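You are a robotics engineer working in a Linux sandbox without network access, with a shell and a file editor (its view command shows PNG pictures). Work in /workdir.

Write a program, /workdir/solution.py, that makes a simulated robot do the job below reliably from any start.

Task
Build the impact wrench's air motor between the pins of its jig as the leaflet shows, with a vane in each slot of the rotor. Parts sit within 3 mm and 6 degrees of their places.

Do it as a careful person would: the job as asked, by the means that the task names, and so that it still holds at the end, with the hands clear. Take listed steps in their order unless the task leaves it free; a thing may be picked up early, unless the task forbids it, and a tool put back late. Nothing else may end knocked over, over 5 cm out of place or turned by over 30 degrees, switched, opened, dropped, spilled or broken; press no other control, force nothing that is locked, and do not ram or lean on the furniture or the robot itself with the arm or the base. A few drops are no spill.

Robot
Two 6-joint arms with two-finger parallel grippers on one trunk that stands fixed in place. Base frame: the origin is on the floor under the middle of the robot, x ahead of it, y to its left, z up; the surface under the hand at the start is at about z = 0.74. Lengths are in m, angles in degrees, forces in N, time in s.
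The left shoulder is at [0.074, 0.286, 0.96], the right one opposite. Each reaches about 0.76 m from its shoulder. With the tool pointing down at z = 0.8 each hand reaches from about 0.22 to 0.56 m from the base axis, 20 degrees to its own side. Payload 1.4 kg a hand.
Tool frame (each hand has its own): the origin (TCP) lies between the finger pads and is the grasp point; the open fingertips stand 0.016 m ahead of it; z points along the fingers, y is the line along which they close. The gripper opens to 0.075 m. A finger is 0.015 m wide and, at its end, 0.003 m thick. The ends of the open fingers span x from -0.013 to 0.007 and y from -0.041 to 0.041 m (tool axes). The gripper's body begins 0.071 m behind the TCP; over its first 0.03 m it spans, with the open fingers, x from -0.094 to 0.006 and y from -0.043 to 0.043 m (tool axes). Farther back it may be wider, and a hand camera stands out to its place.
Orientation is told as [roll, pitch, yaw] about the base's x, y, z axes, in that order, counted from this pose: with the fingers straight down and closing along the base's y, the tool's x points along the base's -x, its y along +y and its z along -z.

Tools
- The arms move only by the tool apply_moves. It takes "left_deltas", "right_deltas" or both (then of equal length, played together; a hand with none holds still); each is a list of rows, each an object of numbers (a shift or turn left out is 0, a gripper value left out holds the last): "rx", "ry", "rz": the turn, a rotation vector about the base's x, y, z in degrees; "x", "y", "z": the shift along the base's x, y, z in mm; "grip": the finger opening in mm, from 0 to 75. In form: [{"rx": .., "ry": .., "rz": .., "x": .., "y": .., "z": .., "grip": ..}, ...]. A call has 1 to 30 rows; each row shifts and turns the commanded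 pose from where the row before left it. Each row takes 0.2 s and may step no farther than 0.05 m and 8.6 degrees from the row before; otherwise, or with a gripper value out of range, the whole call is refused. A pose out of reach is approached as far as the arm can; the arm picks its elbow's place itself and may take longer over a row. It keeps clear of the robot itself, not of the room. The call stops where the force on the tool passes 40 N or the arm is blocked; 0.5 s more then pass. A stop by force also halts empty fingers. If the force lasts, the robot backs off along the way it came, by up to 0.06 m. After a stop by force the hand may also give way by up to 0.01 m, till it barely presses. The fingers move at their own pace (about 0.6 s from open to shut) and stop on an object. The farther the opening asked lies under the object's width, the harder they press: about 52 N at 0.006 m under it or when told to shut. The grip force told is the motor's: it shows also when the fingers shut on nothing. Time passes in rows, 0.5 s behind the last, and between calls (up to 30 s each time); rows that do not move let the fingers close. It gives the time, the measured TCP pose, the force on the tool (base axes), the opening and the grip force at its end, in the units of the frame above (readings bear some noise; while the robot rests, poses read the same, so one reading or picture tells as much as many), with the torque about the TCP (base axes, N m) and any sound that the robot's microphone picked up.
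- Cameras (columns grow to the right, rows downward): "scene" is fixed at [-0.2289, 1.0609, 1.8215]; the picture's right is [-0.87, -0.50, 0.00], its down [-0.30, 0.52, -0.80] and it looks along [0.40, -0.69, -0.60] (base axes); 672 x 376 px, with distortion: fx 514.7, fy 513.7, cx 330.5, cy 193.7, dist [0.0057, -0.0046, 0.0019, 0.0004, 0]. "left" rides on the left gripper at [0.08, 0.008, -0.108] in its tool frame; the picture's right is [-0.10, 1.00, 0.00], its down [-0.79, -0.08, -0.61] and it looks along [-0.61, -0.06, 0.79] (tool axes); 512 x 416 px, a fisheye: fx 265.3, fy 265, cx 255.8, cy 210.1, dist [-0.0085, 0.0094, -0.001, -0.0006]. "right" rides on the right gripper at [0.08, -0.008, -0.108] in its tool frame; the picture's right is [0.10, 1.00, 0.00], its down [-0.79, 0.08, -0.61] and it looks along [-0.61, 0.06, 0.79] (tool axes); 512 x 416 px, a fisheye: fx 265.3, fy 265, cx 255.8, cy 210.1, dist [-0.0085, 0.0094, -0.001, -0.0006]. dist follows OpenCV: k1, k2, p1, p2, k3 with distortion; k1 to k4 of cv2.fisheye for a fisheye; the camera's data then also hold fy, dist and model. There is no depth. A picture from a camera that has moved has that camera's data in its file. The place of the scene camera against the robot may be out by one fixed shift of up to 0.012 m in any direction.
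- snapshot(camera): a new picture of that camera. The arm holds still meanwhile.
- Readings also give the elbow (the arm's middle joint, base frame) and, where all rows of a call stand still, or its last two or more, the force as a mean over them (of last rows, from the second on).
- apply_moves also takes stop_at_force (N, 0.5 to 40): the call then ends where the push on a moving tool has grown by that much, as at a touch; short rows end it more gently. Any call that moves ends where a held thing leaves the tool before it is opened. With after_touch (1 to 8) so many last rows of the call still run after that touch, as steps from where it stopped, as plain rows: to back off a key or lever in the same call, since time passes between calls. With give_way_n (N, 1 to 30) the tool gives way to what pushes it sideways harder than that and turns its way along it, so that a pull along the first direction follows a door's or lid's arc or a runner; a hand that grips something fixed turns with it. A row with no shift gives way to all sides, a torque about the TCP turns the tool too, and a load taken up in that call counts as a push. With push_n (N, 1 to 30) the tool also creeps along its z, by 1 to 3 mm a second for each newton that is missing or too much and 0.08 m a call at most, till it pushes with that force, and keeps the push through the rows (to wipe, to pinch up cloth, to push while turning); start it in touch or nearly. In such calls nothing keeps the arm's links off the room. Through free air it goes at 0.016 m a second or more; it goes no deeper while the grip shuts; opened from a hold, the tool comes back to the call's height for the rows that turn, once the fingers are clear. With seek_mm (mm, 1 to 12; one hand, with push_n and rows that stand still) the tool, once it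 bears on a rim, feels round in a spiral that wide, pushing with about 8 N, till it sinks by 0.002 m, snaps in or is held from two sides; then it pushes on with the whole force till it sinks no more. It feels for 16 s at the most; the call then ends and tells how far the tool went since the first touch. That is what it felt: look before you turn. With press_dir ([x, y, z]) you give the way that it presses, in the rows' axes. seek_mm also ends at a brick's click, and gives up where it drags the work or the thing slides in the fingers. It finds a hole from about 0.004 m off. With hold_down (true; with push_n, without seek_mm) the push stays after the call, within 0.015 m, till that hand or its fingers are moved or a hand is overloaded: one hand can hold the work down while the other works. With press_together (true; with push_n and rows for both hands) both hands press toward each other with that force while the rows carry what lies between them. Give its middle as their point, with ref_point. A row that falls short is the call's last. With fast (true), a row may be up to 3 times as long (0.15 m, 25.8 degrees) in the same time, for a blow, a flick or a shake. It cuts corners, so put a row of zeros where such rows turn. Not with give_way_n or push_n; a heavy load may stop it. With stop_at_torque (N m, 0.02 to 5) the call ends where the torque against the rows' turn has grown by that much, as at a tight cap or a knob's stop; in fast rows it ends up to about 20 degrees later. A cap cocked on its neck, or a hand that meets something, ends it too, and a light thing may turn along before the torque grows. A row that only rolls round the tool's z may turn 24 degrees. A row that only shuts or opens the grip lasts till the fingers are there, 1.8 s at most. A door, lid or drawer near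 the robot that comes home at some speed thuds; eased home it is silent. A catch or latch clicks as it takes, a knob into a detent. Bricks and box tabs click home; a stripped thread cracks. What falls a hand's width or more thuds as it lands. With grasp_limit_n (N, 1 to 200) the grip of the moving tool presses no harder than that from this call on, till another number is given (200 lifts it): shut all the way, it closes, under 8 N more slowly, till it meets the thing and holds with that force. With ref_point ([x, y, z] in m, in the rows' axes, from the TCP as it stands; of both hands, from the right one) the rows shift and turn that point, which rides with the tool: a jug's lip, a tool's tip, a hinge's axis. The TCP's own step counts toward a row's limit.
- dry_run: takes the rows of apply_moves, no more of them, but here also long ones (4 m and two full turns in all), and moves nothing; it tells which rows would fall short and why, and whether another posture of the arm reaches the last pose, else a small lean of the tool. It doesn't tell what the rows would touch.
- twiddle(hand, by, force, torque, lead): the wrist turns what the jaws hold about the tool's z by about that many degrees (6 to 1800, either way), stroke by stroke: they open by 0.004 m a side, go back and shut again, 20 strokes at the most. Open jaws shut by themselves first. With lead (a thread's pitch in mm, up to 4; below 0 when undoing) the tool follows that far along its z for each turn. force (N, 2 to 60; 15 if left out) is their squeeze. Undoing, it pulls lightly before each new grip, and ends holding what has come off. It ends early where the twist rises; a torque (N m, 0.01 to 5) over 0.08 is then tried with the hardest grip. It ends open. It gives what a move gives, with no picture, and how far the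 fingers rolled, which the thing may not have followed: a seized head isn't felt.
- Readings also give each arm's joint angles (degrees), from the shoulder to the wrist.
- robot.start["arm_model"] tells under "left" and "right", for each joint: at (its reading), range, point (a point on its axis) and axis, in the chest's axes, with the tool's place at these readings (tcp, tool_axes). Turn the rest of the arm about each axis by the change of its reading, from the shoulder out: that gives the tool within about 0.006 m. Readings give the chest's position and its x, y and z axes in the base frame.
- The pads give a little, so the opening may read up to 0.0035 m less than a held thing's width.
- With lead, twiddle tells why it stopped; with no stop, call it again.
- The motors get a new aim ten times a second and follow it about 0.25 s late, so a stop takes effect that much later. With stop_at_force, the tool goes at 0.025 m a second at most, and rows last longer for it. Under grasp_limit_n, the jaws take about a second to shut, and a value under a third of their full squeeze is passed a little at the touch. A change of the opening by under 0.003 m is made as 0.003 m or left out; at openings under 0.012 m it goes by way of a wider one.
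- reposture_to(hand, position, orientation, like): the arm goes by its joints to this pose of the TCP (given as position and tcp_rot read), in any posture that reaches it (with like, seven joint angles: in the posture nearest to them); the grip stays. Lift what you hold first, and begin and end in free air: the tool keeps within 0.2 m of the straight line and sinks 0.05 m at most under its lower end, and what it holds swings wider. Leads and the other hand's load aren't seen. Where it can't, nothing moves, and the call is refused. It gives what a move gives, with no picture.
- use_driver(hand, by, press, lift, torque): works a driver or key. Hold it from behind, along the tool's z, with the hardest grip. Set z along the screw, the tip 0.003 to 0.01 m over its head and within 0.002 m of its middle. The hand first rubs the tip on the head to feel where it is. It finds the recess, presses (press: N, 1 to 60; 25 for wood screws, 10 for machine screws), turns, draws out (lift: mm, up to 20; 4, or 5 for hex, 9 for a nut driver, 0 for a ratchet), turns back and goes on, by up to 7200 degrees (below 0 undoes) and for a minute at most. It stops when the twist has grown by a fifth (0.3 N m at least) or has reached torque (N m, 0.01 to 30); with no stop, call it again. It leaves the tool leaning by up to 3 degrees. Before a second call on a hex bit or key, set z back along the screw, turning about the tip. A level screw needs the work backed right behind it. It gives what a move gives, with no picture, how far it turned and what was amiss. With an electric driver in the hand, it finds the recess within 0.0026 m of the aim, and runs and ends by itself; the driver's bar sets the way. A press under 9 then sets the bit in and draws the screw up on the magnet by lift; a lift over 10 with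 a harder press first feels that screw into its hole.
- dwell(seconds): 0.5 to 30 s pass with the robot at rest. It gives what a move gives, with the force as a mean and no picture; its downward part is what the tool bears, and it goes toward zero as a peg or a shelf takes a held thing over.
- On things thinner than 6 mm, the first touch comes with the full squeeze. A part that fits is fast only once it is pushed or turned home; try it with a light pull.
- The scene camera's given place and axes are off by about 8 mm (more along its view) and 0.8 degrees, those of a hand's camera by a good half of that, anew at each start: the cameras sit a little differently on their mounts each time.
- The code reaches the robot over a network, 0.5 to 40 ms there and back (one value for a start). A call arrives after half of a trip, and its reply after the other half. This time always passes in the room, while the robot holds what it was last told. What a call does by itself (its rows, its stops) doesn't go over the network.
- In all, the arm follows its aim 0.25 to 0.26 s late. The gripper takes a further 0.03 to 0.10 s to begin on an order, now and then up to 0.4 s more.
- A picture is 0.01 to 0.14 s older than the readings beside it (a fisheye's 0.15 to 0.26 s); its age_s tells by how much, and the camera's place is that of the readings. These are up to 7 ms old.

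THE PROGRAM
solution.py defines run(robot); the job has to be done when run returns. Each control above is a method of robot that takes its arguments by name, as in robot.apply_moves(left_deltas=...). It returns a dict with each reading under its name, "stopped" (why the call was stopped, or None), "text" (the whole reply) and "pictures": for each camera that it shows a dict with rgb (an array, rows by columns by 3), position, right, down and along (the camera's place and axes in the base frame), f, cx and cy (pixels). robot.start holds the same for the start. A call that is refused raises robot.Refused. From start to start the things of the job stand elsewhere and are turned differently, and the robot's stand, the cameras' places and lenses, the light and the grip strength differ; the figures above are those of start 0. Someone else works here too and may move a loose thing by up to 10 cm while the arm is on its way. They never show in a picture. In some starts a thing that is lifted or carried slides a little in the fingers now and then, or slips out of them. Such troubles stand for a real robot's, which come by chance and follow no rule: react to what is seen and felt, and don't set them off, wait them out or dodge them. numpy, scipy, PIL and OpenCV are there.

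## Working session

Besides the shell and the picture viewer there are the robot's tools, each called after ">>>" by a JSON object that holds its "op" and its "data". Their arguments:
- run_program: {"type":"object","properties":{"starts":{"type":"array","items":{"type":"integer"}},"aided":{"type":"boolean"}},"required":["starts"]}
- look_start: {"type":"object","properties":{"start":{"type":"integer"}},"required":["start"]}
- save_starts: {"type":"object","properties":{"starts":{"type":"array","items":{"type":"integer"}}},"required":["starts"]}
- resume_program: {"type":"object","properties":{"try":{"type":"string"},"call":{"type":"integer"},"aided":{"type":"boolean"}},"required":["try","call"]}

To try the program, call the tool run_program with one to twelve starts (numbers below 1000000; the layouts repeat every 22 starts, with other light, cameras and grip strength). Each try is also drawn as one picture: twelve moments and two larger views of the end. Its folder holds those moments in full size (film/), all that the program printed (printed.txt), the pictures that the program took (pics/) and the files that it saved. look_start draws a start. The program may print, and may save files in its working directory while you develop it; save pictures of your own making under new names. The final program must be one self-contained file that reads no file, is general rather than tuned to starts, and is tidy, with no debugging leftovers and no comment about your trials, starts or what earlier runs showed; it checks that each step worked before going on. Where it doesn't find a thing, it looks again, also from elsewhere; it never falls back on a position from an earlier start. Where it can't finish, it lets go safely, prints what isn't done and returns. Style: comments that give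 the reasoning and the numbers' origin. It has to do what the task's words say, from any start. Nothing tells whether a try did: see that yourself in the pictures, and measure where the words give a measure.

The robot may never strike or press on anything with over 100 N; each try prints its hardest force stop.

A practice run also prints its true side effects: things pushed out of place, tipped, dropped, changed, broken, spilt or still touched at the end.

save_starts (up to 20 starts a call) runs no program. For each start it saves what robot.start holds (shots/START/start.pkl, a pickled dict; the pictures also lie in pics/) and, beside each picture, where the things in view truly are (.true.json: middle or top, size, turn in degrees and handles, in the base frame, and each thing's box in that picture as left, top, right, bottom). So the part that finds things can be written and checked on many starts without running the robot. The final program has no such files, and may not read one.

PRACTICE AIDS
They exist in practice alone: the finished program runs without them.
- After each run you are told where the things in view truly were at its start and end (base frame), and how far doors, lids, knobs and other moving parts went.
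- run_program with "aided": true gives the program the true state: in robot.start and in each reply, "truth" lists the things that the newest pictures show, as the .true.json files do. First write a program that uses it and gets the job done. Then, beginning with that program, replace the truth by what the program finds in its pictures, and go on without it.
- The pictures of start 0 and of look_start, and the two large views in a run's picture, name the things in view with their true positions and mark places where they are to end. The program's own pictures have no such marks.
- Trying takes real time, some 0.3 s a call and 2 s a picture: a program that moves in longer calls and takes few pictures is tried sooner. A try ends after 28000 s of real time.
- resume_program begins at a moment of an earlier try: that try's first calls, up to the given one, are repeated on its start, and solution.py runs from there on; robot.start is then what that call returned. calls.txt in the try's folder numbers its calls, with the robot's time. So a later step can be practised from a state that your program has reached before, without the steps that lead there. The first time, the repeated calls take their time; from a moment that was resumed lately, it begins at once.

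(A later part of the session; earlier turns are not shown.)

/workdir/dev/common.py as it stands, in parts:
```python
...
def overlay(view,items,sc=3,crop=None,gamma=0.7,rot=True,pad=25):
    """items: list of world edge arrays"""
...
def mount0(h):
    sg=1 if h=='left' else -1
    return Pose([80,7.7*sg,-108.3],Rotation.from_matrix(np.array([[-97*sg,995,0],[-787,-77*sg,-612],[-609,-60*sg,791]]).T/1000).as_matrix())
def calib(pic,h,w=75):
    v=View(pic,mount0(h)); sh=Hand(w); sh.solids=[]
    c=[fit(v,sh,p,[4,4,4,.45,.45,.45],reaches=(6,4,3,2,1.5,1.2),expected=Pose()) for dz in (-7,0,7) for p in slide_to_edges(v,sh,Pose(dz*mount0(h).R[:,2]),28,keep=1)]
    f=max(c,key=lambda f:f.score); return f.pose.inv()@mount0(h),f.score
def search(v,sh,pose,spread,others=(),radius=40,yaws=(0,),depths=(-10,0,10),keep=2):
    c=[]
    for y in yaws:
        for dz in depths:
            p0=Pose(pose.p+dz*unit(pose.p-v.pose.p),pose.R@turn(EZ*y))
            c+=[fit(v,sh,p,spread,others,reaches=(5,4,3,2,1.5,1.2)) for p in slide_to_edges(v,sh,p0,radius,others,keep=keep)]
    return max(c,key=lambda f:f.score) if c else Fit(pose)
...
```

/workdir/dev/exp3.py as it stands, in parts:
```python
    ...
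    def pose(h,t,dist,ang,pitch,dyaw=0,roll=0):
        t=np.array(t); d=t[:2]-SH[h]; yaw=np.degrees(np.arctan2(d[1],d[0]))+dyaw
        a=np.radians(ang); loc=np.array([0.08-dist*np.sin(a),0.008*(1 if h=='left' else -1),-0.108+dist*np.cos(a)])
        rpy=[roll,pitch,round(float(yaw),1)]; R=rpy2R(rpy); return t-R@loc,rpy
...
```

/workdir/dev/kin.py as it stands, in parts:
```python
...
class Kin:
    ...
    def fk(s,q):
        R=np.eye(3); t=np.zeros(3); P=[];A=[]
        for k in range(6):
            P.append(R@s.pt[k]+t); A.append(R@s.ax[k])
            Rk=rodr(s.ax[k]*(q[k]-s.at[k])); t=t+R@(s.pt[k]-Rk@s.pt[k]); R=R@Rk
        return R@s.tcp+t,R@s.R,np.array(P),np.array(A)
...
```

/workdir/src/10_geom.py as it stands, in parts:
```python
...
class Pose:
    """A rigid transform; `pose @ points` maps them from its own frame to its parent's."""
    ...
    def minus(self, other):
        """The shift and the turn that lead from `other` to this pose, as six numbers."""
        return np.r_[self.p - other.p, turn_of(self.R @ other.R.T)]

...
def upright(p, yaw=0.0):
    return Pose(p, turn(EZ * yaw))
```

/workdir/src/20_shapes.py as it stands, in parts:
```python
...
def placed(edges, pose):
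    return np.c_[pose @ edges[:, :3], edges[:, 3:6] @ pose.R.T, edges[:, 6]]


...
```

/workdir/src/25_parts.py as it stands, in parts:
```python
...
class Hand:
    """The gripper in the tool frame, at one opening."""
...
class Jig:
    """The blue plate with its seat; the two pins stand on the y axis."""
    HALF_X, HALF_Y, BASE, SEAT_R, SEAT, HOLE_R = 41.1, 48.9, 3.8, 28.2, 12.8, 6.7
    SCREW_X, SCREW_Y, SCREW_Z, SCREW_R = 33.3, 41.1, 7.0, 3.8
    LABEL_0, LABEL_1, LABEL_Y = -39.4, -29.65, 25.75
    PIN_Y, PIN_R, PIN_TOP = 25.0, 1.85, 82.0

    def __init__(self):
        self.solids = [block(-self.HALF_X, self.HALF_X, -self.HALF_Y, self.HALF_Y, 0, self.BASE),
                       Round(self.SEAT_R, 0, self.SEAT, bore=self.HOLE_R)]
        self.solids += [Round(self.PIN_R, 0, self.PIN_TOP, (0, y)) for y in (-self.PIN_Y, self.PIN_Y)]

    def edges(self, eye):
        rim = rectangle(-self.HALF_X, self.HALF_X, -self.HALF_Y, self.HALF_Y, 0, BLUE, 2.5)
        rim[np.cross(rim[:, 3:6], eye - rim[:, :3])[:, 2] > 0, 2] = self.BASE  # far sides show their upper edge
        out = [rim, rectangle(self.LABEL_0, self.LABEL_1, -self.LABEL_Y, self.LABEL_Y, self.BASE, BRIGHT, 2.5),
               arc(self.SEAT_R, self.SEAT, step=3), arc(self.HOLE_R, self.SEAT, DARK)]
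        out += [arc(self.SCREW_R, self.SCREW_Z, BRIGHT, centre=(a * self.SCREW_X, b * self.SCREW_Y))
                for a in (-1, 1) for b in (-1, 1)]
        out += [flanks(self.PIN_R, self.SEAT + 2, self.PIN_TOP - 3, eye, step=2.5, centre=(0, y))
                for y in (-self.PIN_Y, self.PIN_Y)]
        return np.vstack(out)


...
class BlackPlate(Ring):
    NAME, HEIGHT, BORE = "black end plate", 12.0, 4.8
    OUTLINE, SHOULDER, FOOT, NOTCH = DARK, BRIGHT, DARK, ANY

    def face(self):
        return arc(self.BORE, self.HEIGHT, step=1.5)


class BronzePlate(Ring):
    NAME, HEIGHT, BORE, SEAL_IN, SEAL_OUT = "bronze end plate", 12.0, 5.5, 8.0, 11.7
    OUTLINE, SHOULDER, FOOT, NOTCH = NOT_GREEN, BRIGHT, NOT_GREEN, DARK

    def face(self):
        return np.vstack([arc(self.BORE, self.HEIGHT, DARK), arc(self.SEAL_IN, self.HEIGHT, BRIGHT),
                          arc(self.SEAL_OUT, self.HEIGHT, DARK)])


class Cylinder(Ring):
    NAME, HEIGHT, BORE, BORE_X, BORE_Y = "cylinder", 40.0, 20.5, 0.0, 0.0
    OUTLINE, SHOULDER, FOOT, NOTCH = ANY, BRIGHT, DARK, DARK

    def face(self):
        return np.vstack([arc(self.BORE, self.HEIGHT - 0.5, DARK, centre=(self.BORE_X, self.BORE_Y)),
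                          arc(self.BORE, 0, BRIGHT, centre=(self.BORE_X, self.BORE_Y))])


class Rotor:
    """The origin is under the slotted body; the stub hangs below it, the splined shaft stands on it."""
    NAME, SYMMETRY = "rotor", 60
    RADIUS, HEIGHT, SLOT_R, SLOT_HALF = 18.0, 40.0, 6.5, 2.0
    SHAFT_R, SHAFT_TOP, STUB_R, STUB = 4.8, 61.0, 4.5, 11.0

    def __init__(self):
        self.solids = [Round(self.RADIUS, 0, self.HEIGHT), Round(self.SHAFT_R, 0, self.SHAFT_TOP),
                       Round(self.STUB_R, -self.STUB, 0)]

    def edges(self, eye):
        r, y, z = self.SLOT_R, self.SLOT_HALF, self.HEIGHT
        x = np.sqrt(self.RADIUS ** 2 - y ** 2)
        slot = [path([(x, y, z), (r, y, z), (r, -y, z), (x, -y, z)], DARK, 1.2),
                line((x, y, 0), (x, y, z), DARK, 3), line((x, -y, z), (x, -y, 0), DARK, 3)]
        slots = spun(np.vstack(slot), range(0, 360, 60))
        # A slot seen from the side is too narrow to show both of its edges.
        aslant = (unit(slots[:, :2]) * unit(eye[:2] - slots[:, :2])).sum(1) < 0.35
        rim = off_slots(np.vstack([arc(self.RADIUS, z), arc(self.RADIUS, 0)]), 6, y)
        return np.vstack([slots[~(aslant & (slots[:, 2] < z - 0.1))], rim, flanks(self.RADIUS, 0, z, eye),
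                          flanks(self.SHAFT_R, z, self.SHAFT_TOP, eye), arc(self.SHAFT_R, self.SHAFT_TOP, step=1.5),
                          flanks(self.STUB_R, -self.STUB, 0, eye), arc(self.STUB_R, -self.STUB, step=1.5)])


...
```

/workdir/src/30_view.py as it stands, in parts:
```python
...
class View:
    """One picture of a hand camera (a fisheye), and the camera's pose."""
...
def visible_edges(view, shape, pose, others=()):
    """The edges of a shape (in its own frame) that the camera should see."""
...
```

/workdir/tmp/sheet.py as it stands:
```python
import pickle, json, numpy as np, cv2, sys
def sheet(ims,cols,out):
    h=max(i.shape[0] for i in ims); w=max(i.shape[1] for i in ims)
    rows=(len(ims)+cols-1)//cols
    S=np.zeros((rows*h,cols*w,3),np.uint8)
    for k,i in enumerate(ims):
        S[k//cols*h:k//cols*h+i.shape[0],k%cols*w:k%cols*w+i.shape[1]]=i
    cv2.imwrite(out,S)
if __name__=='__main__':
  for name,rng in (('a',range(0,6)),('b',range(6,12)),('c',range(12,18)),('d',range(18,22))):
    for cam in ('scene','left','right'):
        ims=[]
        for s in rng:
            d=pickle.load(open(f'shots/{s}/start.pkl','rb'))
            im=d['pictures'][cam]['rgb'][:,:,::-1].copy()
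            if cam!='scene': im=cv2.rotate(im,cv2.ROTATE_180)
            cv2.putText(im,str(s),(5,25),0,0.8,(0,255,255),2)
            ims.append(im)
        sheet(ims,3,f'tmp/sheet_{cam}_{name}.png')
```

View /workdir/tmp/o.png

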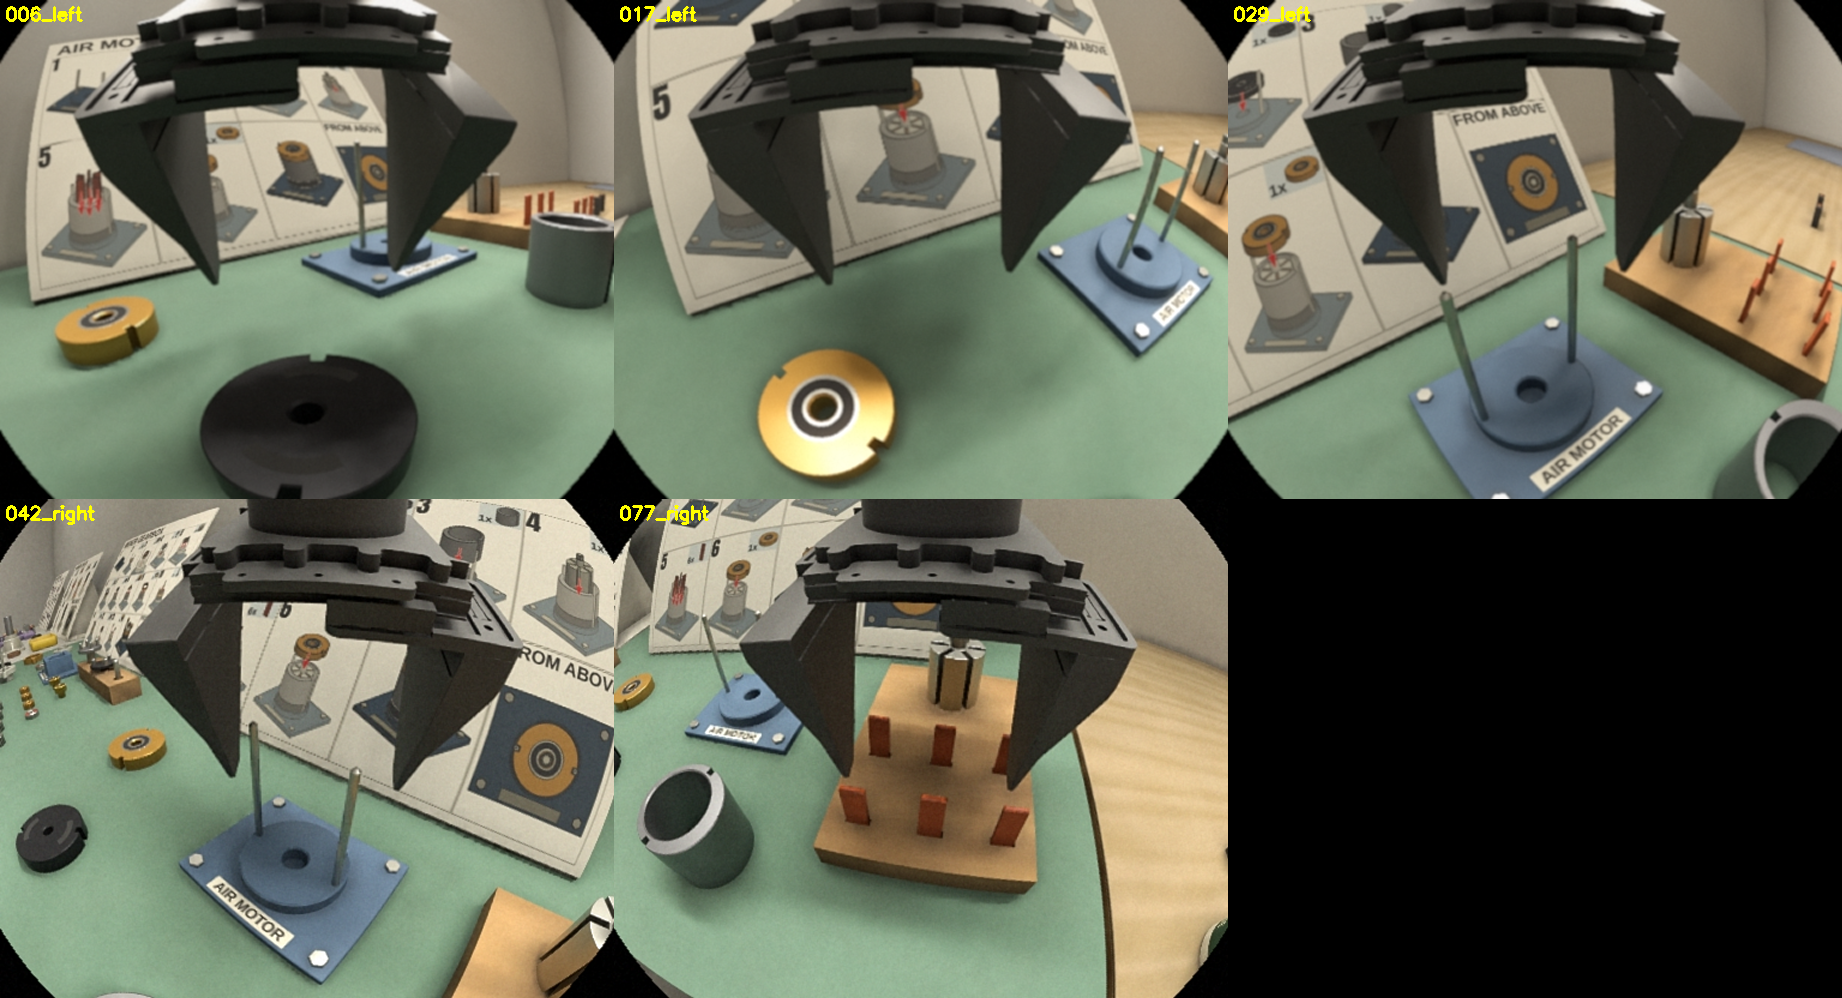

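```bash
cd /workdir && python - <<'E'
import re
s=open('src/25_parts.py').read()
s=s.replace('''    HALF_X, HALF_Y, BASE, SEAT_R, SEAT, HOLE_R = 41.1, 48.9, 3.8, 28.2, 12.8, 6.7
    SCREW_X, SCREW_Y, SCREW_Z, SCREW_R = 33.3, 41.1, 7.0, 3.8
    LABEL_0, LABEL_1, LABEL_Y = -39.4, -29.65, 25.75
    PIN_Y, PIN_R, PIN_TOP = 25.0, 1.85, 82.0''','''    HALF_X, HALF_Y, BASE, SEAT_R, SEAT, HOLE_R = 42.0, 50.0, 4.0, 28.8, 13.0, 6.8
    SCREW_X, SCREW_Y, SCREW_Z, SCREW_R = 34.0, 42.0, 7.1, 3.9
    LABEL_0, LABEL_1, LABEL_Y = -40.2, -30.25, 26.3
    PIN_Y, PIN_R, PIN_TOP = 25.5, 1.9, 83.6''')
s=s.replace('NAME, HEIGHT, BORE = "black end plate", 12.0, 4.8','NAME, HEIGHT, BORE = "black end plate", 11.6, 4.9')
s=s.replace('"bronze end plate", 12.0, 5.5, 8.0, 11.7','"bronze end plate", 12.0, 5.75, 8.14, 12.13')
s=s.replace('"cylinder", 40.0, 20.5, 0.0, 0.0','"cylinder", 40.0, 21.0, 0.0, 3.0')
s=s.replace('18.0, 40.0, 6.5, 2.0','18.0, 40.0, 6.4, 1.85').replace('4.8, 61.0, 4.5, 11.0','5.0, 60.6, 4.5, 11.0')
open('src/25_parts.py','w').write(s)
E
cat > tmp/h1.py <<'E'
exec(open('/workdir/dev/common.py').read())
for S in (0,22,44):
    L=pickle.load(open(f'runs/006_start{S}/log.pkl','rb'))
    M={}
    for h in ('left','right'):
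        e=[l for l in L if l[1]==h and l[0]=='grip'][0]
        M[h]=calib(e[2]['pictures'][h],h)[0]
    jig=None; print('start',S)
    ref=None
    for tag,h,s,o,cmd in L:
        if h!='right' or tag not in('grip','small'): continue
        pic=s['pictures'][h]; v=View(pic)
        T=v.told@mount0(h).inv()
        v.pose=T@M[h]
        hand=[(Hand(o[h+'_grip_width']*1000),T)]
        if jig is None: f=search(v,Jig(),upright([500,5,740],0),[15,15,15,3,3,8],hand,radius=40,yaws=(-8,0,8))
        else: f=fit(v,Jig(),jig,[5,5,5,2,2,2],hand,reaches=(6,4,3,2,1.5,1.2,1.2))
        jig=f.pose
        if ref is None: ref=jig
        Tt=ref@jig.inv()@T   # tool by vision
        C=Pose(cmd[0]*1000,cmd[1])
        if tag=='grip': C0=C
        print(tag,'cmd',C.minus(C0)[:3],'read-cmd',T.minus(C),'vis-read',Tt.minus(T),round(f.score,2),o['right_contact_force'])
E
python tmp/h1.py
```

```text
start 0
grip cmd [0. 0. 0.] read-cmd [-1.1   0.36  0.89  0.12  0.    0.02] vis-read [ 0.  0. -0.  0.  0. -0.] 0.78 [1.9, 0.9, 0.7]
grip cmd [0. 0. 0.] read-cmd [-0.07  0.6   1.5   0.21 -0.06 -0.02] vis-read [-0.15  0.4   0.39  0.02 -0.08 -0.  ] 0.79 [-1.5, -2.1, -0.1]
grip cmd [0. 0. 0.] read-cmd [-0.68  0.03  0.63  0.05 -0.08 -0.08] vis-read [ 0.12 -0.24 -0.05  0.05 -0.03  0.05] 0.78 [-0.7, -0.8, -0.6]
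grip cmd [0. 0. 0.] read-cmd [-0.63 -0.25  0.61  0.03 -0.09 -0.11] vis-read [-0.    0.06  0.2   0.01  0.03  0.11] 0.79 [0.3, -0.3, -0.1]
grip cmd [0. 0. 0.] read-cmd [-0.89  0.33  0.62  0.02 -0.1  -0.05] vis-read [ 0.3  -0.3   0.23 -0.04  0.04 -0.02] 0.79 [-0.2, -0.6, -0.7]
grip cmd [0. 0. 0.] read-cmd [-0.88  0.23  0.63  0.03 -0.1  -0.06] vis-read [ 0.36 -0.12  0.3  -0.05  0.11 -0.04] 0.78 [0.6, 0.2, -0.2]
small cmd [-2.28  3.29  0.  ] read-cmd [-0.34  0.12  0.92  0.12 -0.08  0.11] vis-read [ 0.23 -0.43  0.25  0.01  0.03 -0.11] 0.79 [-0.2, -1.3, -0.3]
small cmd [-4.55  6.58  0.  ] read-cmd [ 0.69  0.24  1.74  0.22 -0.2   0.17] vis-read [ 0.17 -0.47  0.49 -0.02 -0.03 -0.11] 0.8 [-2.2, -2.2, 1.1]
small cmd [-3.98  5.76  0.  ] read-cmd [ 0.84  0.98  1.51  0.25 -0.22  0.1 ] vis-read [-0.18 -0.08  0.46  0.03 -0.12 -0.05] 0.78 [-1.5, -2.7, -0.8]
small cmd [-3.42  4.93  0.  ] read-cmd [ 0.83  0.87  1.73  0.2  -0.16 -0.01] vis-read [-0.89  0.72  0.68 -0.02 -0.04  0.08] 0.78 [-2.4, -1.7, 0.5]
small cmd [-2.85  4.11  0.  ] read-cmd [ 0.71  1.3   1.4   0.19 -0.14 -0.06] vis-read [-1.15  1.18  0.65 -0.04 -0.05  0.16] 0.79 [-3.0, -0.8, 0.0]
small cmd [-2.28  3.29  0.  ] read-cmd [ 0.37  1.55  1.36  0.18 -0.12 -0.1 ] vis-read [-1.15  1.5   0.45 -0.04 -0.05  0.2 ] 0.8 [-2.5, -1.6, -0.1]
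small cmd [-1.14  1.64  0.  ] read-cmd [ 0.76  1.11  1.43  0.09 -0.17 -0.15] vis-read [-1.25  1.5   0.29  0.01 -0.07  0.15] 0.79 [-1.1, -1.0, 0.7]
small cmd [0. 0. 0.] read-cmd [ 0.76  1.02  1.24  0.03 -0.17 -0.19] vis-read [-1.19  1.54  0.25  0.03 -0.06  0.17] 0.78 [-1.9, -1.8, 0.0]
small cmd [-0.57  0.82  0.  ] read-cmd [ 0.02  0.09  0.42 -0.08 -0.05 -0.12] vis-read [-0.86  0.94 -0.11 -0.01 -0.05  0.09] 0.78 [2.9, 1.6, -0.1]
small cmd [-1.14  1.64  0.  ] read-cmd [ 0.46 -0.24  0.49 -0.05 -0.08 -0.08] vis-read [-0.49  0.58  0.02  0.01 -0.02  0.1 ] 0.78 [-1.4, -0.9, -0.7]
small cmd [0. 0. 0.] read-cmd [ 0.75  0.75  1.15  0.02 -0.18 -0.16] vis-read [-1.31  1.62  0.17 -0.03 -0.05  0.1 ] 0.78 [-1.4, -0.5, 0.6]
small cmd [3.29 2.28 0.  ] read-cmd [ 1.25  0.49  1.66  0.11 -0.3  -0.21] vis-read [-1.51  1.75  0.69  0.02 -0.11  0.06] 0.79 [-2.8, -1.3, 0.2]
small cmd [6.58 4.55 0.  ] read-cmd [ 1.19  0.23  1.85  0.17 -0.37 -0.25] vis-read [-1.53  1.69  0.72  0.06 -0.18  0.15] 0.79 [-3.3, -1.4, -0.1]
small cmd [5.76 3.98 0.  ] read-cmd [ 2.11  0.7   1.86  0.17 -0.38 -0.25] vis-read [-1.51  1.8   0.75 -0.   -0.15  0.13] 0.79 [-3.8, -1.9, 0.2]
small cmd [4.93 3.42 0.  ] read-cmd [ 0.86  0.03 -0.07 -0.07 -0.05 -0.23] vis-read [-1.16  1.66  0.31 -0.04  0.02  0.18] 0.77 [2.5, 2.2, -0.2]
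small cmd [4.11 2.85 0.  ] read-cmd [ 0.5  -0.48  0.22 -0.12  0.03 -0.24] vis-read [-1.27  1.77 -0.21  0.02 -0.1   0.14] 0.79 [2.3, 1.7, -0.1]
small cmd [3.29 2.28 0.  ] read-cmd [-0.34 -0.5  -0.29 -0.18  0.11 -0.19] vis-read [-0.99  1.35  0.06 -0.1   0.01  0.07] 0.77 [2.1, 0.9, 0.1]
small cmd [1.64 1.14 0.  ] read-cmd [ 0.05 -0.49 -0.45 -0.18  0.1  -0.21] vis-read [-1.24  1.39  0.17  0.01 -0.11  0.09] 0.77 [1.3, 0.6, -0.7]
small cmd [0. 0. 0.] read-cmd [ 0.06 -0.68 -0.84 -0.2   0.13 -0.22] vis-read [-1.03  1.59  0.09 -0.06  0.07  0.1 ] 0.78 [3.3, 2.1, -0.7]
small cmd [0.82 0.57 0.  ] read-cmd [ 0.32  0.04  0.64 -0.06 -0.05 -0.19] vis-read [-0.78  1.18  0.   -0.05 -0.04  0.14] 0.78 [1.4, 1.1, 0.3]
small cmd [1.64 1.14 0.  ] read-cmd [ 1.14  0.53  1.67  0.1  -0.26 -0.21] vis-read [-1.02  1.1   0.36  0.07 -0.16  0.06] 0.81 [-2.8, -2.5, 0.4]
small cmd [0. 0. 0.] read-cmd [-0.13 -0.72 -0.25 -0.16  0.11 -0.2 ] vis-read [-1.07  1.33 -0.1  -0.08  0.09  0.14] 0.77 [2.6, 2.3, -0.3]
small cmd [0. 0. 4.] read-cmd [ 0.21  0.27 -0.83 -0.06 -0.07 -0.16] vis-read [-0.86  0.7  -0.24 -0.03 -0.06  0.07] 0.79 [0.5, 0.3, -1.6]
small cmd [0. 0. 8.] read-cmd [ 0.46  0.53 -0.2  -0.02 -0.12 -0.15] vis-read [-1.1   0.38 -0.25 -0.08 -0.02  0.  ] 0.79 [0.5, -0.2, -1.3]
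small cmd [0. 0. 7.] read-cmd [ 0.58  0.28  0.47 -0.02 -0.11 -0.18] vis-read [-1.23  0.62  0.11 -0.04 -0.11  0.05] 0.8 [0.6, 0.1, 0.2]
small cmd [0. 0. 6.] read-cmd [ 1.18  0.41  1.36  0.02 -0.18 -0.19] vis-read [-1.11  0.92  0.4   0.02 -0.1   0.09] 0.79 [-2.8, -1.1, 0.1]
small cmd [0. 0. 5.] read-cmd [ 1.34  0.85  1.74  0.04 -0.16 -0.17] vis-read [-1.16  0.55  0.28 -0.01 -0.13  0.07] 0.79 [-0.3, 0.0, 1.2]
small cmd [0. 0. 4.] read-cmd [ 1.43  0.4   2.08  0.01 -0.15 -0.19] vis-read [-1.29  1.01  0.24  0.02 -0.14  0.02] 0.79 [-1.0, -1.3, 0.7]
small cmd [0. 0. 2.] read-cmd [ 1.17  0.14  2.15  0.01 -0.13 -0.23] vis-read [-0.96  1.3   0.36  0.02 -0.14  0.06] 0.8 [0.6, -0.1, 1.4]
small cmd [0. 0. 0.] read-cmd [ 0.68  0.25  1.93 -0.03 -0.08 -0.2 ] vis-read [-0.72  1.08  0.31 -0.03 -0.12  0.03] 0.79 [0.6, 0.4, 1.0]
small cmd [0. 0. 1.] read-cmd [ 0.68 -0.11  0.87 -0.04 -0.06 -0.22] vis-read [-0.97  1.22  0.15 -0.02 -0.09  0.05] 0.78 [1.3, 1.1, 0.2]
small cmd [0. 0. 2.] read-cmd [ 0.32  0.51  0.12 -0.03 -0.08 -0.15] vis-read [-0.65  0.61  0.04 -0.07 -0.02 -0.05] 0.79 [1.9, 1.2, 0.1]
small cmd [0. 0. 0.] read-cmd [ 0.28  0.04  1.18 -0.06 -0.02 -0.18] vis-read [-0.8   0.85  0.12 -0.01 -0.07  0.07] 0.78 [0.2, 0.7, 0.5]
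start 22
grip cmd [0. 0. 0.] read-cmd [ 0.31 -0.65  1.26 -0.15  0.11  0.07] vis-read [ 0.  0.  0. -0. -0. -0.] 0.78 [-1.5, -2.2, 0.9]
grip cmd [0. 0. 0.] read-cmd [ 0.33 -0.77  0.97 -0.15  0.1   0.07] vis-read [-0.07  0.06 -0.03  0.04 -0.01  0.05] 0.77 [0.3, -0.2, 1.3]
grip cmd [0. 0. 0.] read-cmd [ 0.36 -0.88  1.09 -0.14  0.09  0.05] vis-read [-0.1   0.22 -0.19  0.    0.    0.06] 0.75 [0.0, -0.1, -0.3]
grip cmd [0. 0. 0.] read-cmd [ 0.47 -1.    1.1  -0.14  0.09  0.04] vis-read [-0.3   0.31 -0.21  0.03 -0.04  0.06] 0.78 [0.5, 0.3, -0.7]
grip cmd [0. 0. 0.] read-cmd [ 0.1  -0.29  1.11 -0.13  0.09  0.1 ] vis-read [ 0.09 -0.25 -0.22  0.04 -0.02 -0.05] 0.78 [-1.3, -1.1, 0.1]
grip cmd [0. 0. 0.] read-cmd [ 1.26 -0.41  1.23 -0.06  0.01  0.04] vis-read [-0.2   0.56 -0.07 -0.03  0.02  0.04] 0.77 [-2.2, -2.2, -0.4]
small cmd [-2.28  3.29  0.  ] read-cmd [ 0.86 -0.8   0.56 -0.06  0.12  0.17] vis-read [-0.11 -0.17 -0.49 -0.02  0.06  0.06] 0.78 [2.3, 0.6, 0.3]
small cmd [-4.55  6.58  0.  ] read-cmd [ 0.96 -0.46  0.9  -0.01  0.07  0.27] vis-read [ 0.15 -0.49 -0.49  0.06  0.02  0.03] 0.78 [-0.5, -0.6, -0.5]
small cmd [-3.98  5.76  0.  ] read-cmd [ 0.26  0.36  0.66 -0.03  0.09  0.28] vis-read [ 0.2  -0.43 -0.41  0.03  0.01  0.02] 0.77 [1.6, 0.0, -0.1]
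small cmd [-3.42  4.93  0.  ] read-cmd [-0.47  0.08  0.18 -0.07  0.16  0.18] vis-read [-0.14  0.28 -0.62  0.01  0.06  0.13] 0.78 [2.2, 0.6, -0.1]
small cmd [-2.85  4.11  0.  ] read-cmd [-0.4   0.21  0.27 -0.03  0.13  0.1 ] vis-read [-0.59  1.06 -0.58  0.04  0.02  0.21] 0.78 [-0.4, -1.5, -0.4]
small cmd [-2.28  3.29  0.  ] read-cmd [-0.17  0.33  0.39 -0.04  0.12  0.04] vis-read [-1.27  1.6  -0.36  0.04  0.02  0.32] 0.77 [-0.5, 0.6, -0.2]
small cmd [-1.14  1.64  0.  ] read-cmd [-0.79 -0.02  0.3  -0.13  0.16 -0.01] vis-read [-1.53  1.82 -0.58 -0.06  0.07  0.2 ] 0.77 [2.1, 2.6, -1.2]
small cmd [0. 0. 0.] read-cmd [-0.49 -0.02  0.45 -0.16  0.11 -0.08] vis-read [-1.63  1.84 -0.52 -0.02  0.01  0.3 ] 0.78 [-0.1, 0.1, -1.4]
small cmd [-0.57  0.82  0.  ] read-cmd [-0.97 -0.44  0.65 -0.19  0.15 -0.  ] vis-read [-0.89  1.16 -0.82 -0.04  0.07  0.21] 0.78 [2.5, 1.6, -0.7]
small cmd [-1.14  1.64  0.  ] read-cmd [-0.19 -0.71  0.74 -0.13  0.08  0.05] vis-read [-0.69  0.88 -0.37 -0.08  0.07  0.2 ] 0.78 [-0.3, 0.1, -0.6]
small cmd [0. 0. 0.] read-cmd [-1.36 -0.42 -0.06 -0.2   0.14 -0.05] vis-read [-1.25  1.69 -0.65 -0.05  0.02  0.32] 0.77 [1.3, 1.3, 0.7]
small cmd [3.29 2.28 0.  ] read-cmd [-0.33  0.12  1.81  0.08 -0.24 -0.05] vis-read [-1.18  1.81  0.2  -0.03  0.01  0.17] 0.77 [-2.5, -1.9, 0.1]
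small cmd [6.58 4.55 0.  ] read-cmd [ 0.28  0.36  2.42  0.07 -0.24 -0.04] vis-read [-1.53  1.77  0.27  0.07 -0.07  0.2 ] 0.77 [-2.7, -1.4, -0.5]
small cmd [5.76 3.98 0.  ] read-cmd [ 1.1   1.03  2.42  0.07 -0.25 -0.04] vis-read [-1.47  1.68  0.3   0.05 -0.05  0.2 ] 0.77 [-2.6, -1.4, 0.0]
small cmd [4.93 3.42 0.  ] read-cmd [ 0.69 -0.05  0.9  -0.11 -0.01 -0.07] vis-read [-1.59  1.97 -0.22  0.02  0.04  0.28] 0.77 [2.4, 1.5, -0.8]
small cmd [4.11 2.85 0.  ] read-cmd [-0.57 -0.76  0.24 -0.24  0.17 -0.08] vis-read [-1.23  1.97 -0.49 -0.04  0.05  0.26] 0.76 [2.1, 3.8, 0.3]
small cmd [3.29 2.28 0.  ] read-cmd [-0.16 -0.7   0.21 -0.25  0.18 -0.08] vis-read [-1.59  1.91 -0.65 -0.06  0.04  0.17] 0.76 [3.1, 2.2, -0.4]
small cmd [1.64 1.14 0.  ] read-cmd [-0.26 -0.84 -0.23 -0.26  0.2  -0.06] vis-read [-1.27  2.06 -0.73 -0.04 -0.    0.16] 0.76 [3.4, 1.8, -0.7]
small cmd [0. 0. 0.] read-cmd [-0.5  -0.7  -0.21 -0.25  0.19 -0.07] vis-read [-1.2   1.61 -0.69 -0.04  0.05  0.27] 0.77 [2.6, 2.3, 0.6]
small cmd [0.82 0.57 0.  ] read-cmd [-0.13 -0.73  0.82 -0.14  0.02 -0.07] vis-read [-1.17  1.86 -0.43 -0.01 -0.02  0.13] 0.77 [-1.1, -1.7, 0.5]
small cmd [1.64 1.14 0.  ] read-cmd [ 0.43 -0.01  1.51  0.   -0.17 -0.04] vis-read [-1.01  1.54  0.11 -0.03  0.07  0.22] 0.77 [-3.2, -1.1, 0.4]
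small cmd [0. 0. 0.] read-cmd [-0.03 -0.66 -0.35 -0.21  0.13 -0.07] vis-read [-1.26  1.72 -0.91 -0.02 -0.04  0.14] 0.77 [2.7, 1.4, -0.8]
small cmd [0. 0. 4.] read-cmd [-0.33 -0.07 -0.51 -0.12 -0.01 -0.02] vis-read [-0.81  1.07 -0.96 -0.02  0.03  0.13] 0.77 [0.0, 0.0, -0.5]
small cmd [0. 0. 8.] read-cmd [ 0.01 -0.16 -0.84 -0.08 -0.03 -0.04] vis-read [-1.18  1.02 -1.03  0.01 -0.01  0.1 ] 0.77 [0.5, 0.2, -1.1]
small cmd [0. 0. 7.] read-cmd [ 0.14 -0.28  0.19 -0.08 -0.04 -0.05] vis-read [-1.15  1.22 -0.9  -0.03 -0.02  0.17] 0.77 [0.0, -1.0, -0.8]
small cmd [0. 0. 6.] read-cmd [ 0.25 -0.41  1.06 -0.08 -0.03 -0.07] vis-read [-1.27  1.31 -0.73 -0.   -0.06  0.17] 0.78 [0.0, 0.1, -0.7]
small cmd [0. 0. 5.] read-cmd [-0.12  0.2   1.79 -0.08 -0.04 -0.  ] vis-read [-0.79  0.78 -0.38 -0.02 -0.03  0.09] 0.78 [0.3, 1.0, -0.2]
small cmd [0. 0. 4.] read-cmd [-0.09 -0.03  1.7  -0.08 -0.05 -0.02] vis-read [-0.86  0.93 -0.11 -0.02  0.02  0.14] 0.78 [-0.4, 1.2, 0.8]
small cmd [0. 0. 2.] read-cmd [-0.17 -0.37  1.78 -0.09 -0.04 -0.04] vis-read [-0.93  1.24 -0.15 -0.01 -0.05  0.13] 0.77 [0.6, 0.8, 0.8]
small cmd [0. 0. 0.] read-cmd [-0.56  0.1   2.03 -0.09 -0.01  0.  ] vis-read [-0.49  0.82 -0.41  0.02 -0.07  0.1 ] 0.78 [0.2, 0.3, 0.1]
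small cmd [0. 0. 1.] read-cmd [ 0.6   0.41  1.38 -0.04 -0.13 -0.03] vis-read [-0.85  1.06 -0.24 -0.01  0.04  0.18] 0.78 [-2.2, -1.7, 0.3]
small cmd [0. 0. 2.] read-cmd [-0.23 -0.48 -0.02 -0.11  0.   -0.03] vis-read [-0.77  1.41 -0.73 -0.04  0.05  0.13] 0.77 [0.5, -0.4, -0.9]
small cmd [0. 0. 0.] read-cmd [-0.25 -0.56  1.08 -0.13  0.05 -0.06] vis-read [-0.94  1.37 -0.3  -0.09  0.03  0.14] 0.77 [1.0, 1.4, -0.2]
start 44
grip cmd [0. 0. 0.] read-cmd [-0.36  2.14  3.49 -0.08  0.02 -0.1 ] vis-read [ 0.  0.  0.  0. -0. -0.] 0.76 [-0.7, 0.0, 1.3]
grip cmd [0. 0. 0.] read-cmd [-0.38  1.92  3.14 -0.09  0.05 -0.11] vis-read [-0.1   0.25  0.06 -0.1   0.   -0.02] 0.76 [0.5, 0.5, 0.8]
grip cmd [0. 0. 0.] read-cmd [-0.52  2.27  3.15 -0.08  0.04 -0.08] vis-read [ 0.08 -0.16  0.01 -0.01  0.02  0.01] 0.73 [-1.5, -0.6, 0.3]
grip cmd [0. 0. 0.] read-cmd [-0.39  2.05  3.27 -0.08  0.04 -0.1 ] vis-read [-0.19  0.09  0.   -0.06 -0.   -0.02] 0.76 [0.6, -0.1, 0.5]
grip cmd [0. 0. 0.] read-cmd [-0.5   2.3   3.   -0.07  0.03 -0.07] vis-read [-0.09 -0.11  0.35 -0.13  0.1  -0.06] 0.76 [-0.3, -1.0, 0.2]
grip cmd [0. 0. 0.] read-cmd [-0.64  2.48  2.85 -0.05  0.01 -0.03] vis-read [ 0.3  -0.13  0.06 -0.06  0.06 -0.03] 0.76 [0.2, -0.3, -1.3]
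small cmd [-2.28  3.29  0.  ] read-cmd [ 0.62  0.51  2.41 -0.06  0.03  0.04] vis-read [ 0.7  -0.54  0.38 -0.04  0.05  0.01] 0.75 [-2.1, -1.5, -0.1]
small cmd [-4.55  6.58  0.  ] read-cmd [ 0.86  0.79  2.18 -0.01  0.08  0.18] vis-read [ 0.5  -0.8   0.32  0.   -0.    0.03] 0.75 [-0.1, -0.6, 1.9]
small cmd [-3.98  5.76  0.  ] read-cmd [ 0.31  0.87  1.54 -0.05  0.14  0.12] vis-read [ 0.12 -0.21  0.27 -0.   -0.06  0.08] 0.76 [0.8, 0.1, -0.8]
small cmd [-3.42  4.93  0.  ] read-cmd [ 1.09  0.46  0.83 -0.02  0.11 -0.05] vis-read [-0.93  1.15  0.65 -0.08  0.08  0.26] 0.77 [-2.2, -1.3, 0.4]
small cmd [-2.85  4.11  0.  ] read-cmd [ 0.52  1.29  0.83 -0.01  0.11 -0.05] vis-read [-0.84  1.16  0.59 -0.07  0.05  0.24] 0.76 [-1.8, -1.3, 0.1]
small cmd [-2.28  3.29  0.  ] read-cmd [ 1.67  1.12  1.76  0.05 -0.05 -0.09] vis-read [-1.    1.81  0.17 -0.05 -0.02  0.18] 0.76 [-2.5, -1.6, 0.5]
small cmd [-1.14  1.64  0.  ] read-cmd [ 1.96  0.93  1.18 -0.03 -0.05 -0.18] vis-read [-0.9   1.53  0.42 -0.06  0.03  0.21] 0.74 [-2.9, -2.3, 0.4]
small cmd [0. 0. 0.] read-cmd [ 2.29  1.5   1.53 -0.02 -0.14 -0.23] vis-read [-0.85  1.71  0.35 -0.08  0.15  0.27] 0.75 [-2.6, -1.4, 0.2]
small cmd [-0.57  0.82  0.  ] read-cmd [ 0.65  0.24  0.52 -0.19  0.1  -0.13] vis-read [-0.31  1.05 -0.5  -0.03 -0.01  0.12] 0.75 [2.9, 2.6, -0.6]
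small cmd [-1.14  1.64  0.  ] read-cmd [ 0.99  0.47  0.33 -0.17  0.05 -0.06] vis-read [ 0.13  0.16  0.04 -0.1   0.03  0.07] 0.76 [-1.4, -0.7, 0.3]
small cmd [0. 0. 0.] read-cmd [ 0.57  0.81  0.58 -0.18  0.07 -0.17] vis-read [-0.7   1.35 -0.36 -0.08  0.03  0.19] 0.75 [0.7, 1.4, -0.9]
small cmd [3.29 2.28 0.  ] read-cmd [ 1.49  0.79  1.8  -0.01 -0.18 -0.19] vis-read [-0.96  1.82  0.45 -0.07  0.01  0.23] 0.76 [-2.5, -2.3, -0.2]
small cmd [6.58 4.55 0.  ] read-cmd [ 1.18  1.26  1.22  0.   -0.18 -0.17] vis-read [-0.8   1.37  0.55 -0.02 -0.11  0.1 ] 0.76 [-3.4, -2.9, 0.7]
small cmd [5.76 3.98 0.  ] read-cmd [ 2.1   0.84  1.08 -0.07 -0.09 -0.18] vis-read [-1.18  1.61  0.35 -0.03 -0.08  0.18] 0.76 [1.0, 1.2, 0.8]
small cmd [4.93 3.42 0.  ] read-cmd [ 2.18  0.69  0.53 -0.17  0.05 -0.18] vis-read [-1.16  1.77  0.   -0.09 -0.02  0.16] 0.77 [2.0, 1.5, 0.0]
small cmd [4.11 2.85 0.  ] read-cmd [ 0.91 -0.09 -0.81 -0.3   0.22 -0.19] vis-read [-0.79  1.82  0.11 -0.12  0.12  0.15] 0.75 [3.1, 2.7, -0.9]
small cmd [3.29 2.28 0.  ] read-cmd [ 1.25  0.18 -0.68 -0.28  0.21 -0.2 ] vis-read [-0.9   1.59 -0.11 -0.12  0.08  0.21] 0.75 [2.0, 1.5, -0.9]
small cmd [1.64 1.14 0.  ] read-cmd [ 1.31  0.1  -0.48 -0.29  0.21 -0.2 ] vis-read [-0.93  1.55 -0.4  -0.05  0.03  0.22] 0.75 [2.7, 1.7, -1.0]
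small cmd [0. 0. 0.] read-cmd [ 0.83  0.42 -0.87 -0.31  0.25 -0.14] vis-read [-0.59  1.04  0.01 -0.12  0.09  0.11] 0.75 [2.3, 2.1, -0.6]
small cmd [0.82 0.57 0.  ] read-cmd [ 0.   -0.14 -0.77 -0.31  0.25 -0.13] vis-read [-0.55  1.05 -0.1  -0.13  0.09  0.09] 0.74 [2.6, 2.5, 0.7]
small cmd [1.64 1.14 0.  ] read-cmd [ 0.31  0.6   0.6  -0.14  0.03 -0.12] vis-read [-0.24  0.77  0.3  -0.1   0.03  0.08] 0.75 [-2.4, -2.1, -0.5]
small cmd [0. 0. 0.] read-cmd [ 1.12  0.82 -0.63 -0.25  0.15 -0.12] vis-read [-0.53  0.88 -0.19 -0.09  0.05  0.08] 0.76 [1.9, 1.3, 0.0]
small cmd [0. 0. 4.] read-cmd [ 0.33  0.88 -0.57 -0.11 -0.03 -0.05] vis-read [-0.29  0.38 -0.52 -0.07 -0.03  0.01] 0.76 [1.8, 1.7, -1.1]
small cmd [0. 0. 8.] read-cmd [ 0.29  1.16 -0.66 -0.13  0.02 -0.06] vis-read [-0.28  0.   -0.52 -0.13  0.04  0.03] 0.75 [0.4, -0.8, -1.6]
small cmd [0. 0. 7.] read-cmd [ 0.07 -0.3  -0.37 -0.21  0.14 -0.15] vis-read [-0.92  0.82 -0.45 -0.11  0.06  0.13] 0.75 [-2.4, -2.2, 0.7]
small cmd [0. 0. 6.] read-cmd [ 0.4   0.28  0.9  -0.14  0.03 -0.16] vis-read [-0.71  0.6   0.13 -0.1   0.05  0.11] 0.75 [0.5, 0.1, 1.1]
small cmd [0. 0. 5.] read-cmd [ 0.39  0.17  1.88 -0.14  0.04 -0.16] vis-read [-0.77  0.68 -0.1  -0.07 -0.04  0.12] 0.75 [0.6, 0.2, 0.4]
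small cmd [0. 0. 4.] read-cmd [ 0.2  -0.45  1.56 -0.16  0.04 -0.16] vis-read [-0.69  1.16  0.29 -0.05  0.02  0.13] 0.75 [0.5, 0.2, 1.0]
small cmd [0. 0. 2.] read-cmd [ 1.06  0.46  1.22 -0.15  0.07 -0.17] vis-read [-0.68  0.93  0.53 -0.14  0.07  0.13] 0.76 [-2.4, -3.0, 0.0]
small cmd [0. 0. 0.] read-cmd [ 1.04  0.04  1.1  -0.14  0.03 -0.18] vis-read [-0.76  1.25  0.56 -0.07  0.03  0.16] 0.76 [1.7, 0.9, 0.3]
small cmd [0. 0. 1.] read-cmd [ 0.01 -1.   -0.34 -0.23  0.17 -0.21] vis-read [-0.76  1.51 -0.55 -0.02 -0.06  0.17] 0.75 [-1.2, -1.3, 0.0]
small cmd [0. 0. 2.] read-cmd [ 0.62 -0.2  -0.15 -0.14  0.   -0.15] vis-read [-0.59  1.25 -0.25 -0.1   0.06  0.11] 0.77 [-0.4, -0.7, -0.5]
small cmd [0. 0. 0.] read-cmd [ 0.13  0.34  0.77 -0.15  0.04 -0.11] vis-read [-0.29  0.54 -0.    0.01 -0.09  0.12] 0.75 [0.3, 0.3, 0.6]
```

```bash
cd /workdir
cat > tmp/h2.py <<'E'
exec(open('/workdir/dev/common.py').read())
from kin import Kin
out=[]
for S in (0,22,44):
    L=pickle.load(open(f'runs/006_start{S}/log.pkl','rb'))
    M={}
    for h in ('left','right'):
        e=[l for l in L if l[1]==h and l[0]=='grip'][0]
        M[h]=calib(e[2]['pictures'][h],h)[0]
    for tag,h,s,o,cmd in L:
        if tag!='big': continue
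        pic=s['pictures'][h]; v=View(pic)
        T=v.told@mount0(h).inv()
        v.pose=T@M[h]
        hand=[(Hand(o[h+'_grip_width']*1000),T)]
        f=search(v,Jig(),upright([500,5,740],0),[15,15,15,3,3,8],hand,radius=40,yaws=(-8,0,8))
        f=fit(v,Jig(),f.pose,[15,15,15,3,3,8],hand)
        out.append((S,h,np.array(o[h+'_joint angles']),T.p,T.R,f.pose.p,f.pose.R,f.score))
pickle.dump(out,open('tmp/big.pkl','wb'))
print(pickle.load(open('shots/0/start.pkl','rb'))['arm_model']['right'])
E
python tmp/h2.py
cat > tmp/h3.py <<'E'
exec(open('/workdir/dev/common.py').read())
from kin import Kin
D=pickle.load(open('tmp/big.pkl','rb'))
for S in (0,22,44):
  st=pickle.load(open(f'shots/{S%22 if S>39 else S}/start.pkl','rb'))
  for sag in (0,1):
    A=[];b=[]
    for s,h,q,tp,tR,jp,jR,sc in D:
        if s!=S or sc<.55: continue
        K=Kin(st['arm_model'][h]); p,R,P,Ax=K.fk(np.radians(q[[0,1,3,4,5,6]])); P=P*1000;p=p*1000
        J=np.vstack([np.radians(np.cross(Ax,jp-P)).T,Ax.T])
        com=p-R[:,2]*90-R[:,0]*10
        tau=np.array([np.cross(com-P[k],[0,0,-1])@Ax[k] for k in range(6)])/300
        row=np.zeros((6,27)); o=0 if h=='left' else 12
        row[:,o:o+6]=J; row[:,o+6:o+12]=J*tau*sag; row[0,24]=row[1,25]=row[5,26]=-1
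        w=np.array([1,1,1,5,5,5])
        A.append(row*w[:,None]); b.append(upright([500,5,740]).minus(Pose(jp,jR))*w)
    A=np.vstack(A);b=np.concatenate(b)
    x=np.linalg.solve(A.T@A+np.diag([.3]*24+[.001]*3),A.T@b)
    r=(b-A@x).reshape(-1,6)/w
    print(S,sag,len(r),'raw',(b.reshape(-1,6)/w).std(0),'res',r.std(0)); print('   ',x[:12],'\n   ',x[12:24],x[24:])
E
python tmp/h3.py
```

```text
{'at': [7.48, 11.49, 0.0, 88.99, 79.26, 89.85, 7.4], 'range': [[-148.0, 173.0], [-88.0, 118.0], [0.0, 0.0], [2.0, 175.0], [-88.0, 88.0], [2.0, 178.0], [-118.0, 118.0]], 'point': [[0.06, -0.3, -0.0409], [0.0798, -0.2974, 0.0], [0.0798, -0.2974, 0.0], [0.132, -0.2905, 0.2587], [0.3817, -0.2578, 0.2731], [0.4212, -0.2526, 0.1993], [0.3821, -0.2576, 0.1638]], 'axis': [[0.0, 0.0, 1.0], [-0.1301, 0.9915, 0.0], [0.0, 0.0, 0.0], [-0.1301, 0.9915, 0.0], [-0.1301, 0.9915, 0.0], [-0.9915, -0.1301, -0.0044], [0.0041, 0.0032, -1.0]], 'slides': [False, False, False, False, False, False, False], 'tcp': [0.3387, -0.2573, 0.0327], 'tool_axes': [[-1.0, -0.0013, -0.0041], [-0.0013, 1.0, 0.0032], [0.0041, 0.0032, -1.0]]}
0 0 9 raw [ 4.33 11.11  4.93  2.14  1.14  0.42] res [4.24 2.78 4.36 0.43 0.57 0.1 ]
    [ 0.76 -0.24  0.86 -0.13  1.87 -0.2   0.    0.    0.    0.    0.    0.  ] 
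    [-0.3   1.7  -2.54  3.33  1.44  0.18  0.    0.    0.    0.    0.    0.  ] [-1.4  -1.1  -0.47]
0 1 9 raw [ 4.33 11.11  4.93  2.14  1.14  0.42] res [3.55 2.32 3.08 0.34 0.45 0.11]
    [ 0.22 -1.08  0.46 -0.22  1.76 -0.53  0.    0.5   0.55  0.78  0.04 -0.01] 
    [-0.02 -9.69 -6.69  3.72  1.54  0.3   0.    8.39  1.89  5.52 -0.24  0.01] [ 1.06  3.25 -0.29]
22 0 9 raw [ 3.76 11.01  4.65  2.08  1.21  0.44] res [3.52 2.2  4.1  0.39 0.48 0.09]
    [ 0.85  0.06  0.45 -0.12  1.96 -0.47  0.    0.    0.    0.    0.    0.  ] 
    [-0.57  1.48 -2.06  3.01  1.24  0.27  0.    0.    0.    0.    0.    0.  ] [-0.47 -2.28 -0.5 ]
22 1 9 raw [ 3.76 11.01  4.65  2.08  1.21  0.44] res [2.86 1.73 2.89 0.29 0.35 0.1 ]
    [ 0.28 -0.45  0.27 -0.19  1.85 -0.78  0.    0.31  0.23  0.78 -0.16  0.01] 
    [-0.31 -8.39 -6.46  3.49  1.3   0.31  0.    7.46  1.98  5.39 -0.28  0.01] [ 2.31  2.23 -0.27]
44 0 9 raw [ 4.14 11.99  4.92  2.16  1.37  0.68] res [3.57 1.82 4.33 0.36 0.41 0.11]
    [ 0.79 -0.25  0.85 -0.31  2.1  -0.43  0.    0.    0.    0.    0.    0.  ] 
    [-0.52  1.67 -2.59  3.64  1.4   0.64  0.    0.    0.    0.    0.    0.  ] [-0.51 -2.07 -0.93]
44 1 9 raw [ 4.14 11.99  4.92  2.16  1.37  0.68] res [2.9  1.37 3.08 0.25 0.29 0.11]
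    [ 0.26 -0.84  0.23 -0.36  1.98 -0.76  0.    0.32  0.84 -0.03  0.01 -0.  ] 
    [-0.24 -8.5  -6.3   4.01  1.49  0.77  0.    7.56  1.5   5.35 -0.14  0.03] [ 1.83  2.22 -0.77]
```

```bash
cd /workdir && python - <<'E'
exec(open('/workdir/dev/common.py').read())
D=pickle.load(open('tmp/big.pkl','rb'))
for s,h,q,tp,tR,jp,jR,sc in D:
    if s==0: print(h,q[[0,1,3,4,5,6]].round(0),tp.round(0),Pose(jp,jR).minus(upright([500,5,740])),round(sc,2))
E
```

```text
right [36. 71. 22. 68. 90.  1.] [511.  22. 856.] [  0.97 -42.1  -23.23  -3.26   3.58   9.55] 0.24
right [36. 38. 69. 49. 90.  1.] [461. -13. 920.] [-8.99  8.11 -5.77  1.38  0.13  0.59] 0.8
right [ 30.  43.  59.  60.  72. -42.] [482. -33. 921.] [ 6.68 16.04 10.32  2.57 -1.99  0.41] 0.79
right [ 41.  47.  52.  62. 108.  43.] [459.  17. 921.] [ 2.58 19.26  7.31  3.06 -1.34  0.61] 0.8
right [36. 34. 79. 32. 91.  1.] [482.   2. 917.] [ 5.96 15.99 11.61  2.81 -2.11  0.66] 0.8
left [35. 66. 32. 64. 90.  1.] [509. -11. 853.] [ 0.82 -3.81  2.06 -1.9   0.51 -0.01] 0.76
left [35. 36. 73. 47. 90.  1.] [459.  23. 918.] [-0.65 -8.07  2.97 -1.63  0.71 -0.37] 0.75
left [ 40.  45.  57.  60. 107.  43.] [459.  -8. 920.] [-1.38 -6.77  1.02 -1.7   0.87 -0.2 ] 0.76
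left [ 29.  41.  62.  58.  73. -42.] [481.  43. 921.] [-0.52 -7.45  4.16 -1.78  0.58 -0.1 ] 0.74
left [35. 33. 80. 32. 90.  1.] [483.   6. 916.] [ 1.46 -7.41  2.88 -1.76  0.32 -0.49] 0.78
```

```bash
cd /workdir && python - <<'E'
exec(open('/workdir/dev/common.py').read())
L=pickle.load(open('runs/006_start0/log.pkl','rb'))
D=[d for d in pickle.load(open('tmp/big.pkl','rb')) if d[0]==0]
e=[l for l in L if l[1]=='right' and l[0]=='grip'][0]; M=calib(e[2]['pictures']['right'],'right')[0]
ims=[]
for l,d in list(zip([l for l in L if l[0]=='big'],D))[:3]:
    tag,h,s,o,cmd=l
    v=View(s['pictures'][h]); T=v.told@mount0(h).inv(); v.pose=T@M
    P=Pose(d[5],d[6])
    ims.append(overlay(v,[placed(visible_edges(v,Jig(),P),P)],sc=1.2,crop=[0,0,512,416]))
    print(cmd[0],o['right_position'],o['right_tcp_rot'],o['right_contact_force'],s['pictures'][h]['age_s'])
sheet(ims,3,'tmp/o.png')
E
```

```text
[0.51 0.02 0.85] [0.5114, 0.0224, 0.8568] [0.2, -19.5, 34.5] [-5.0, -3.7, -0.1] 0.212
[ 0.46 -0.01  0.92] [0.4605, -0.013, 0.9191] [0.0, -24.6, 34.6] [5.4, 3.6, 2.0] 0.205
[ 0.48 -0.03  0.92] [0.4818, -0.0328, 0.9208] [0.0, -25.2, 74.6] [0.6, 0.7, 1.2] 0.198
```

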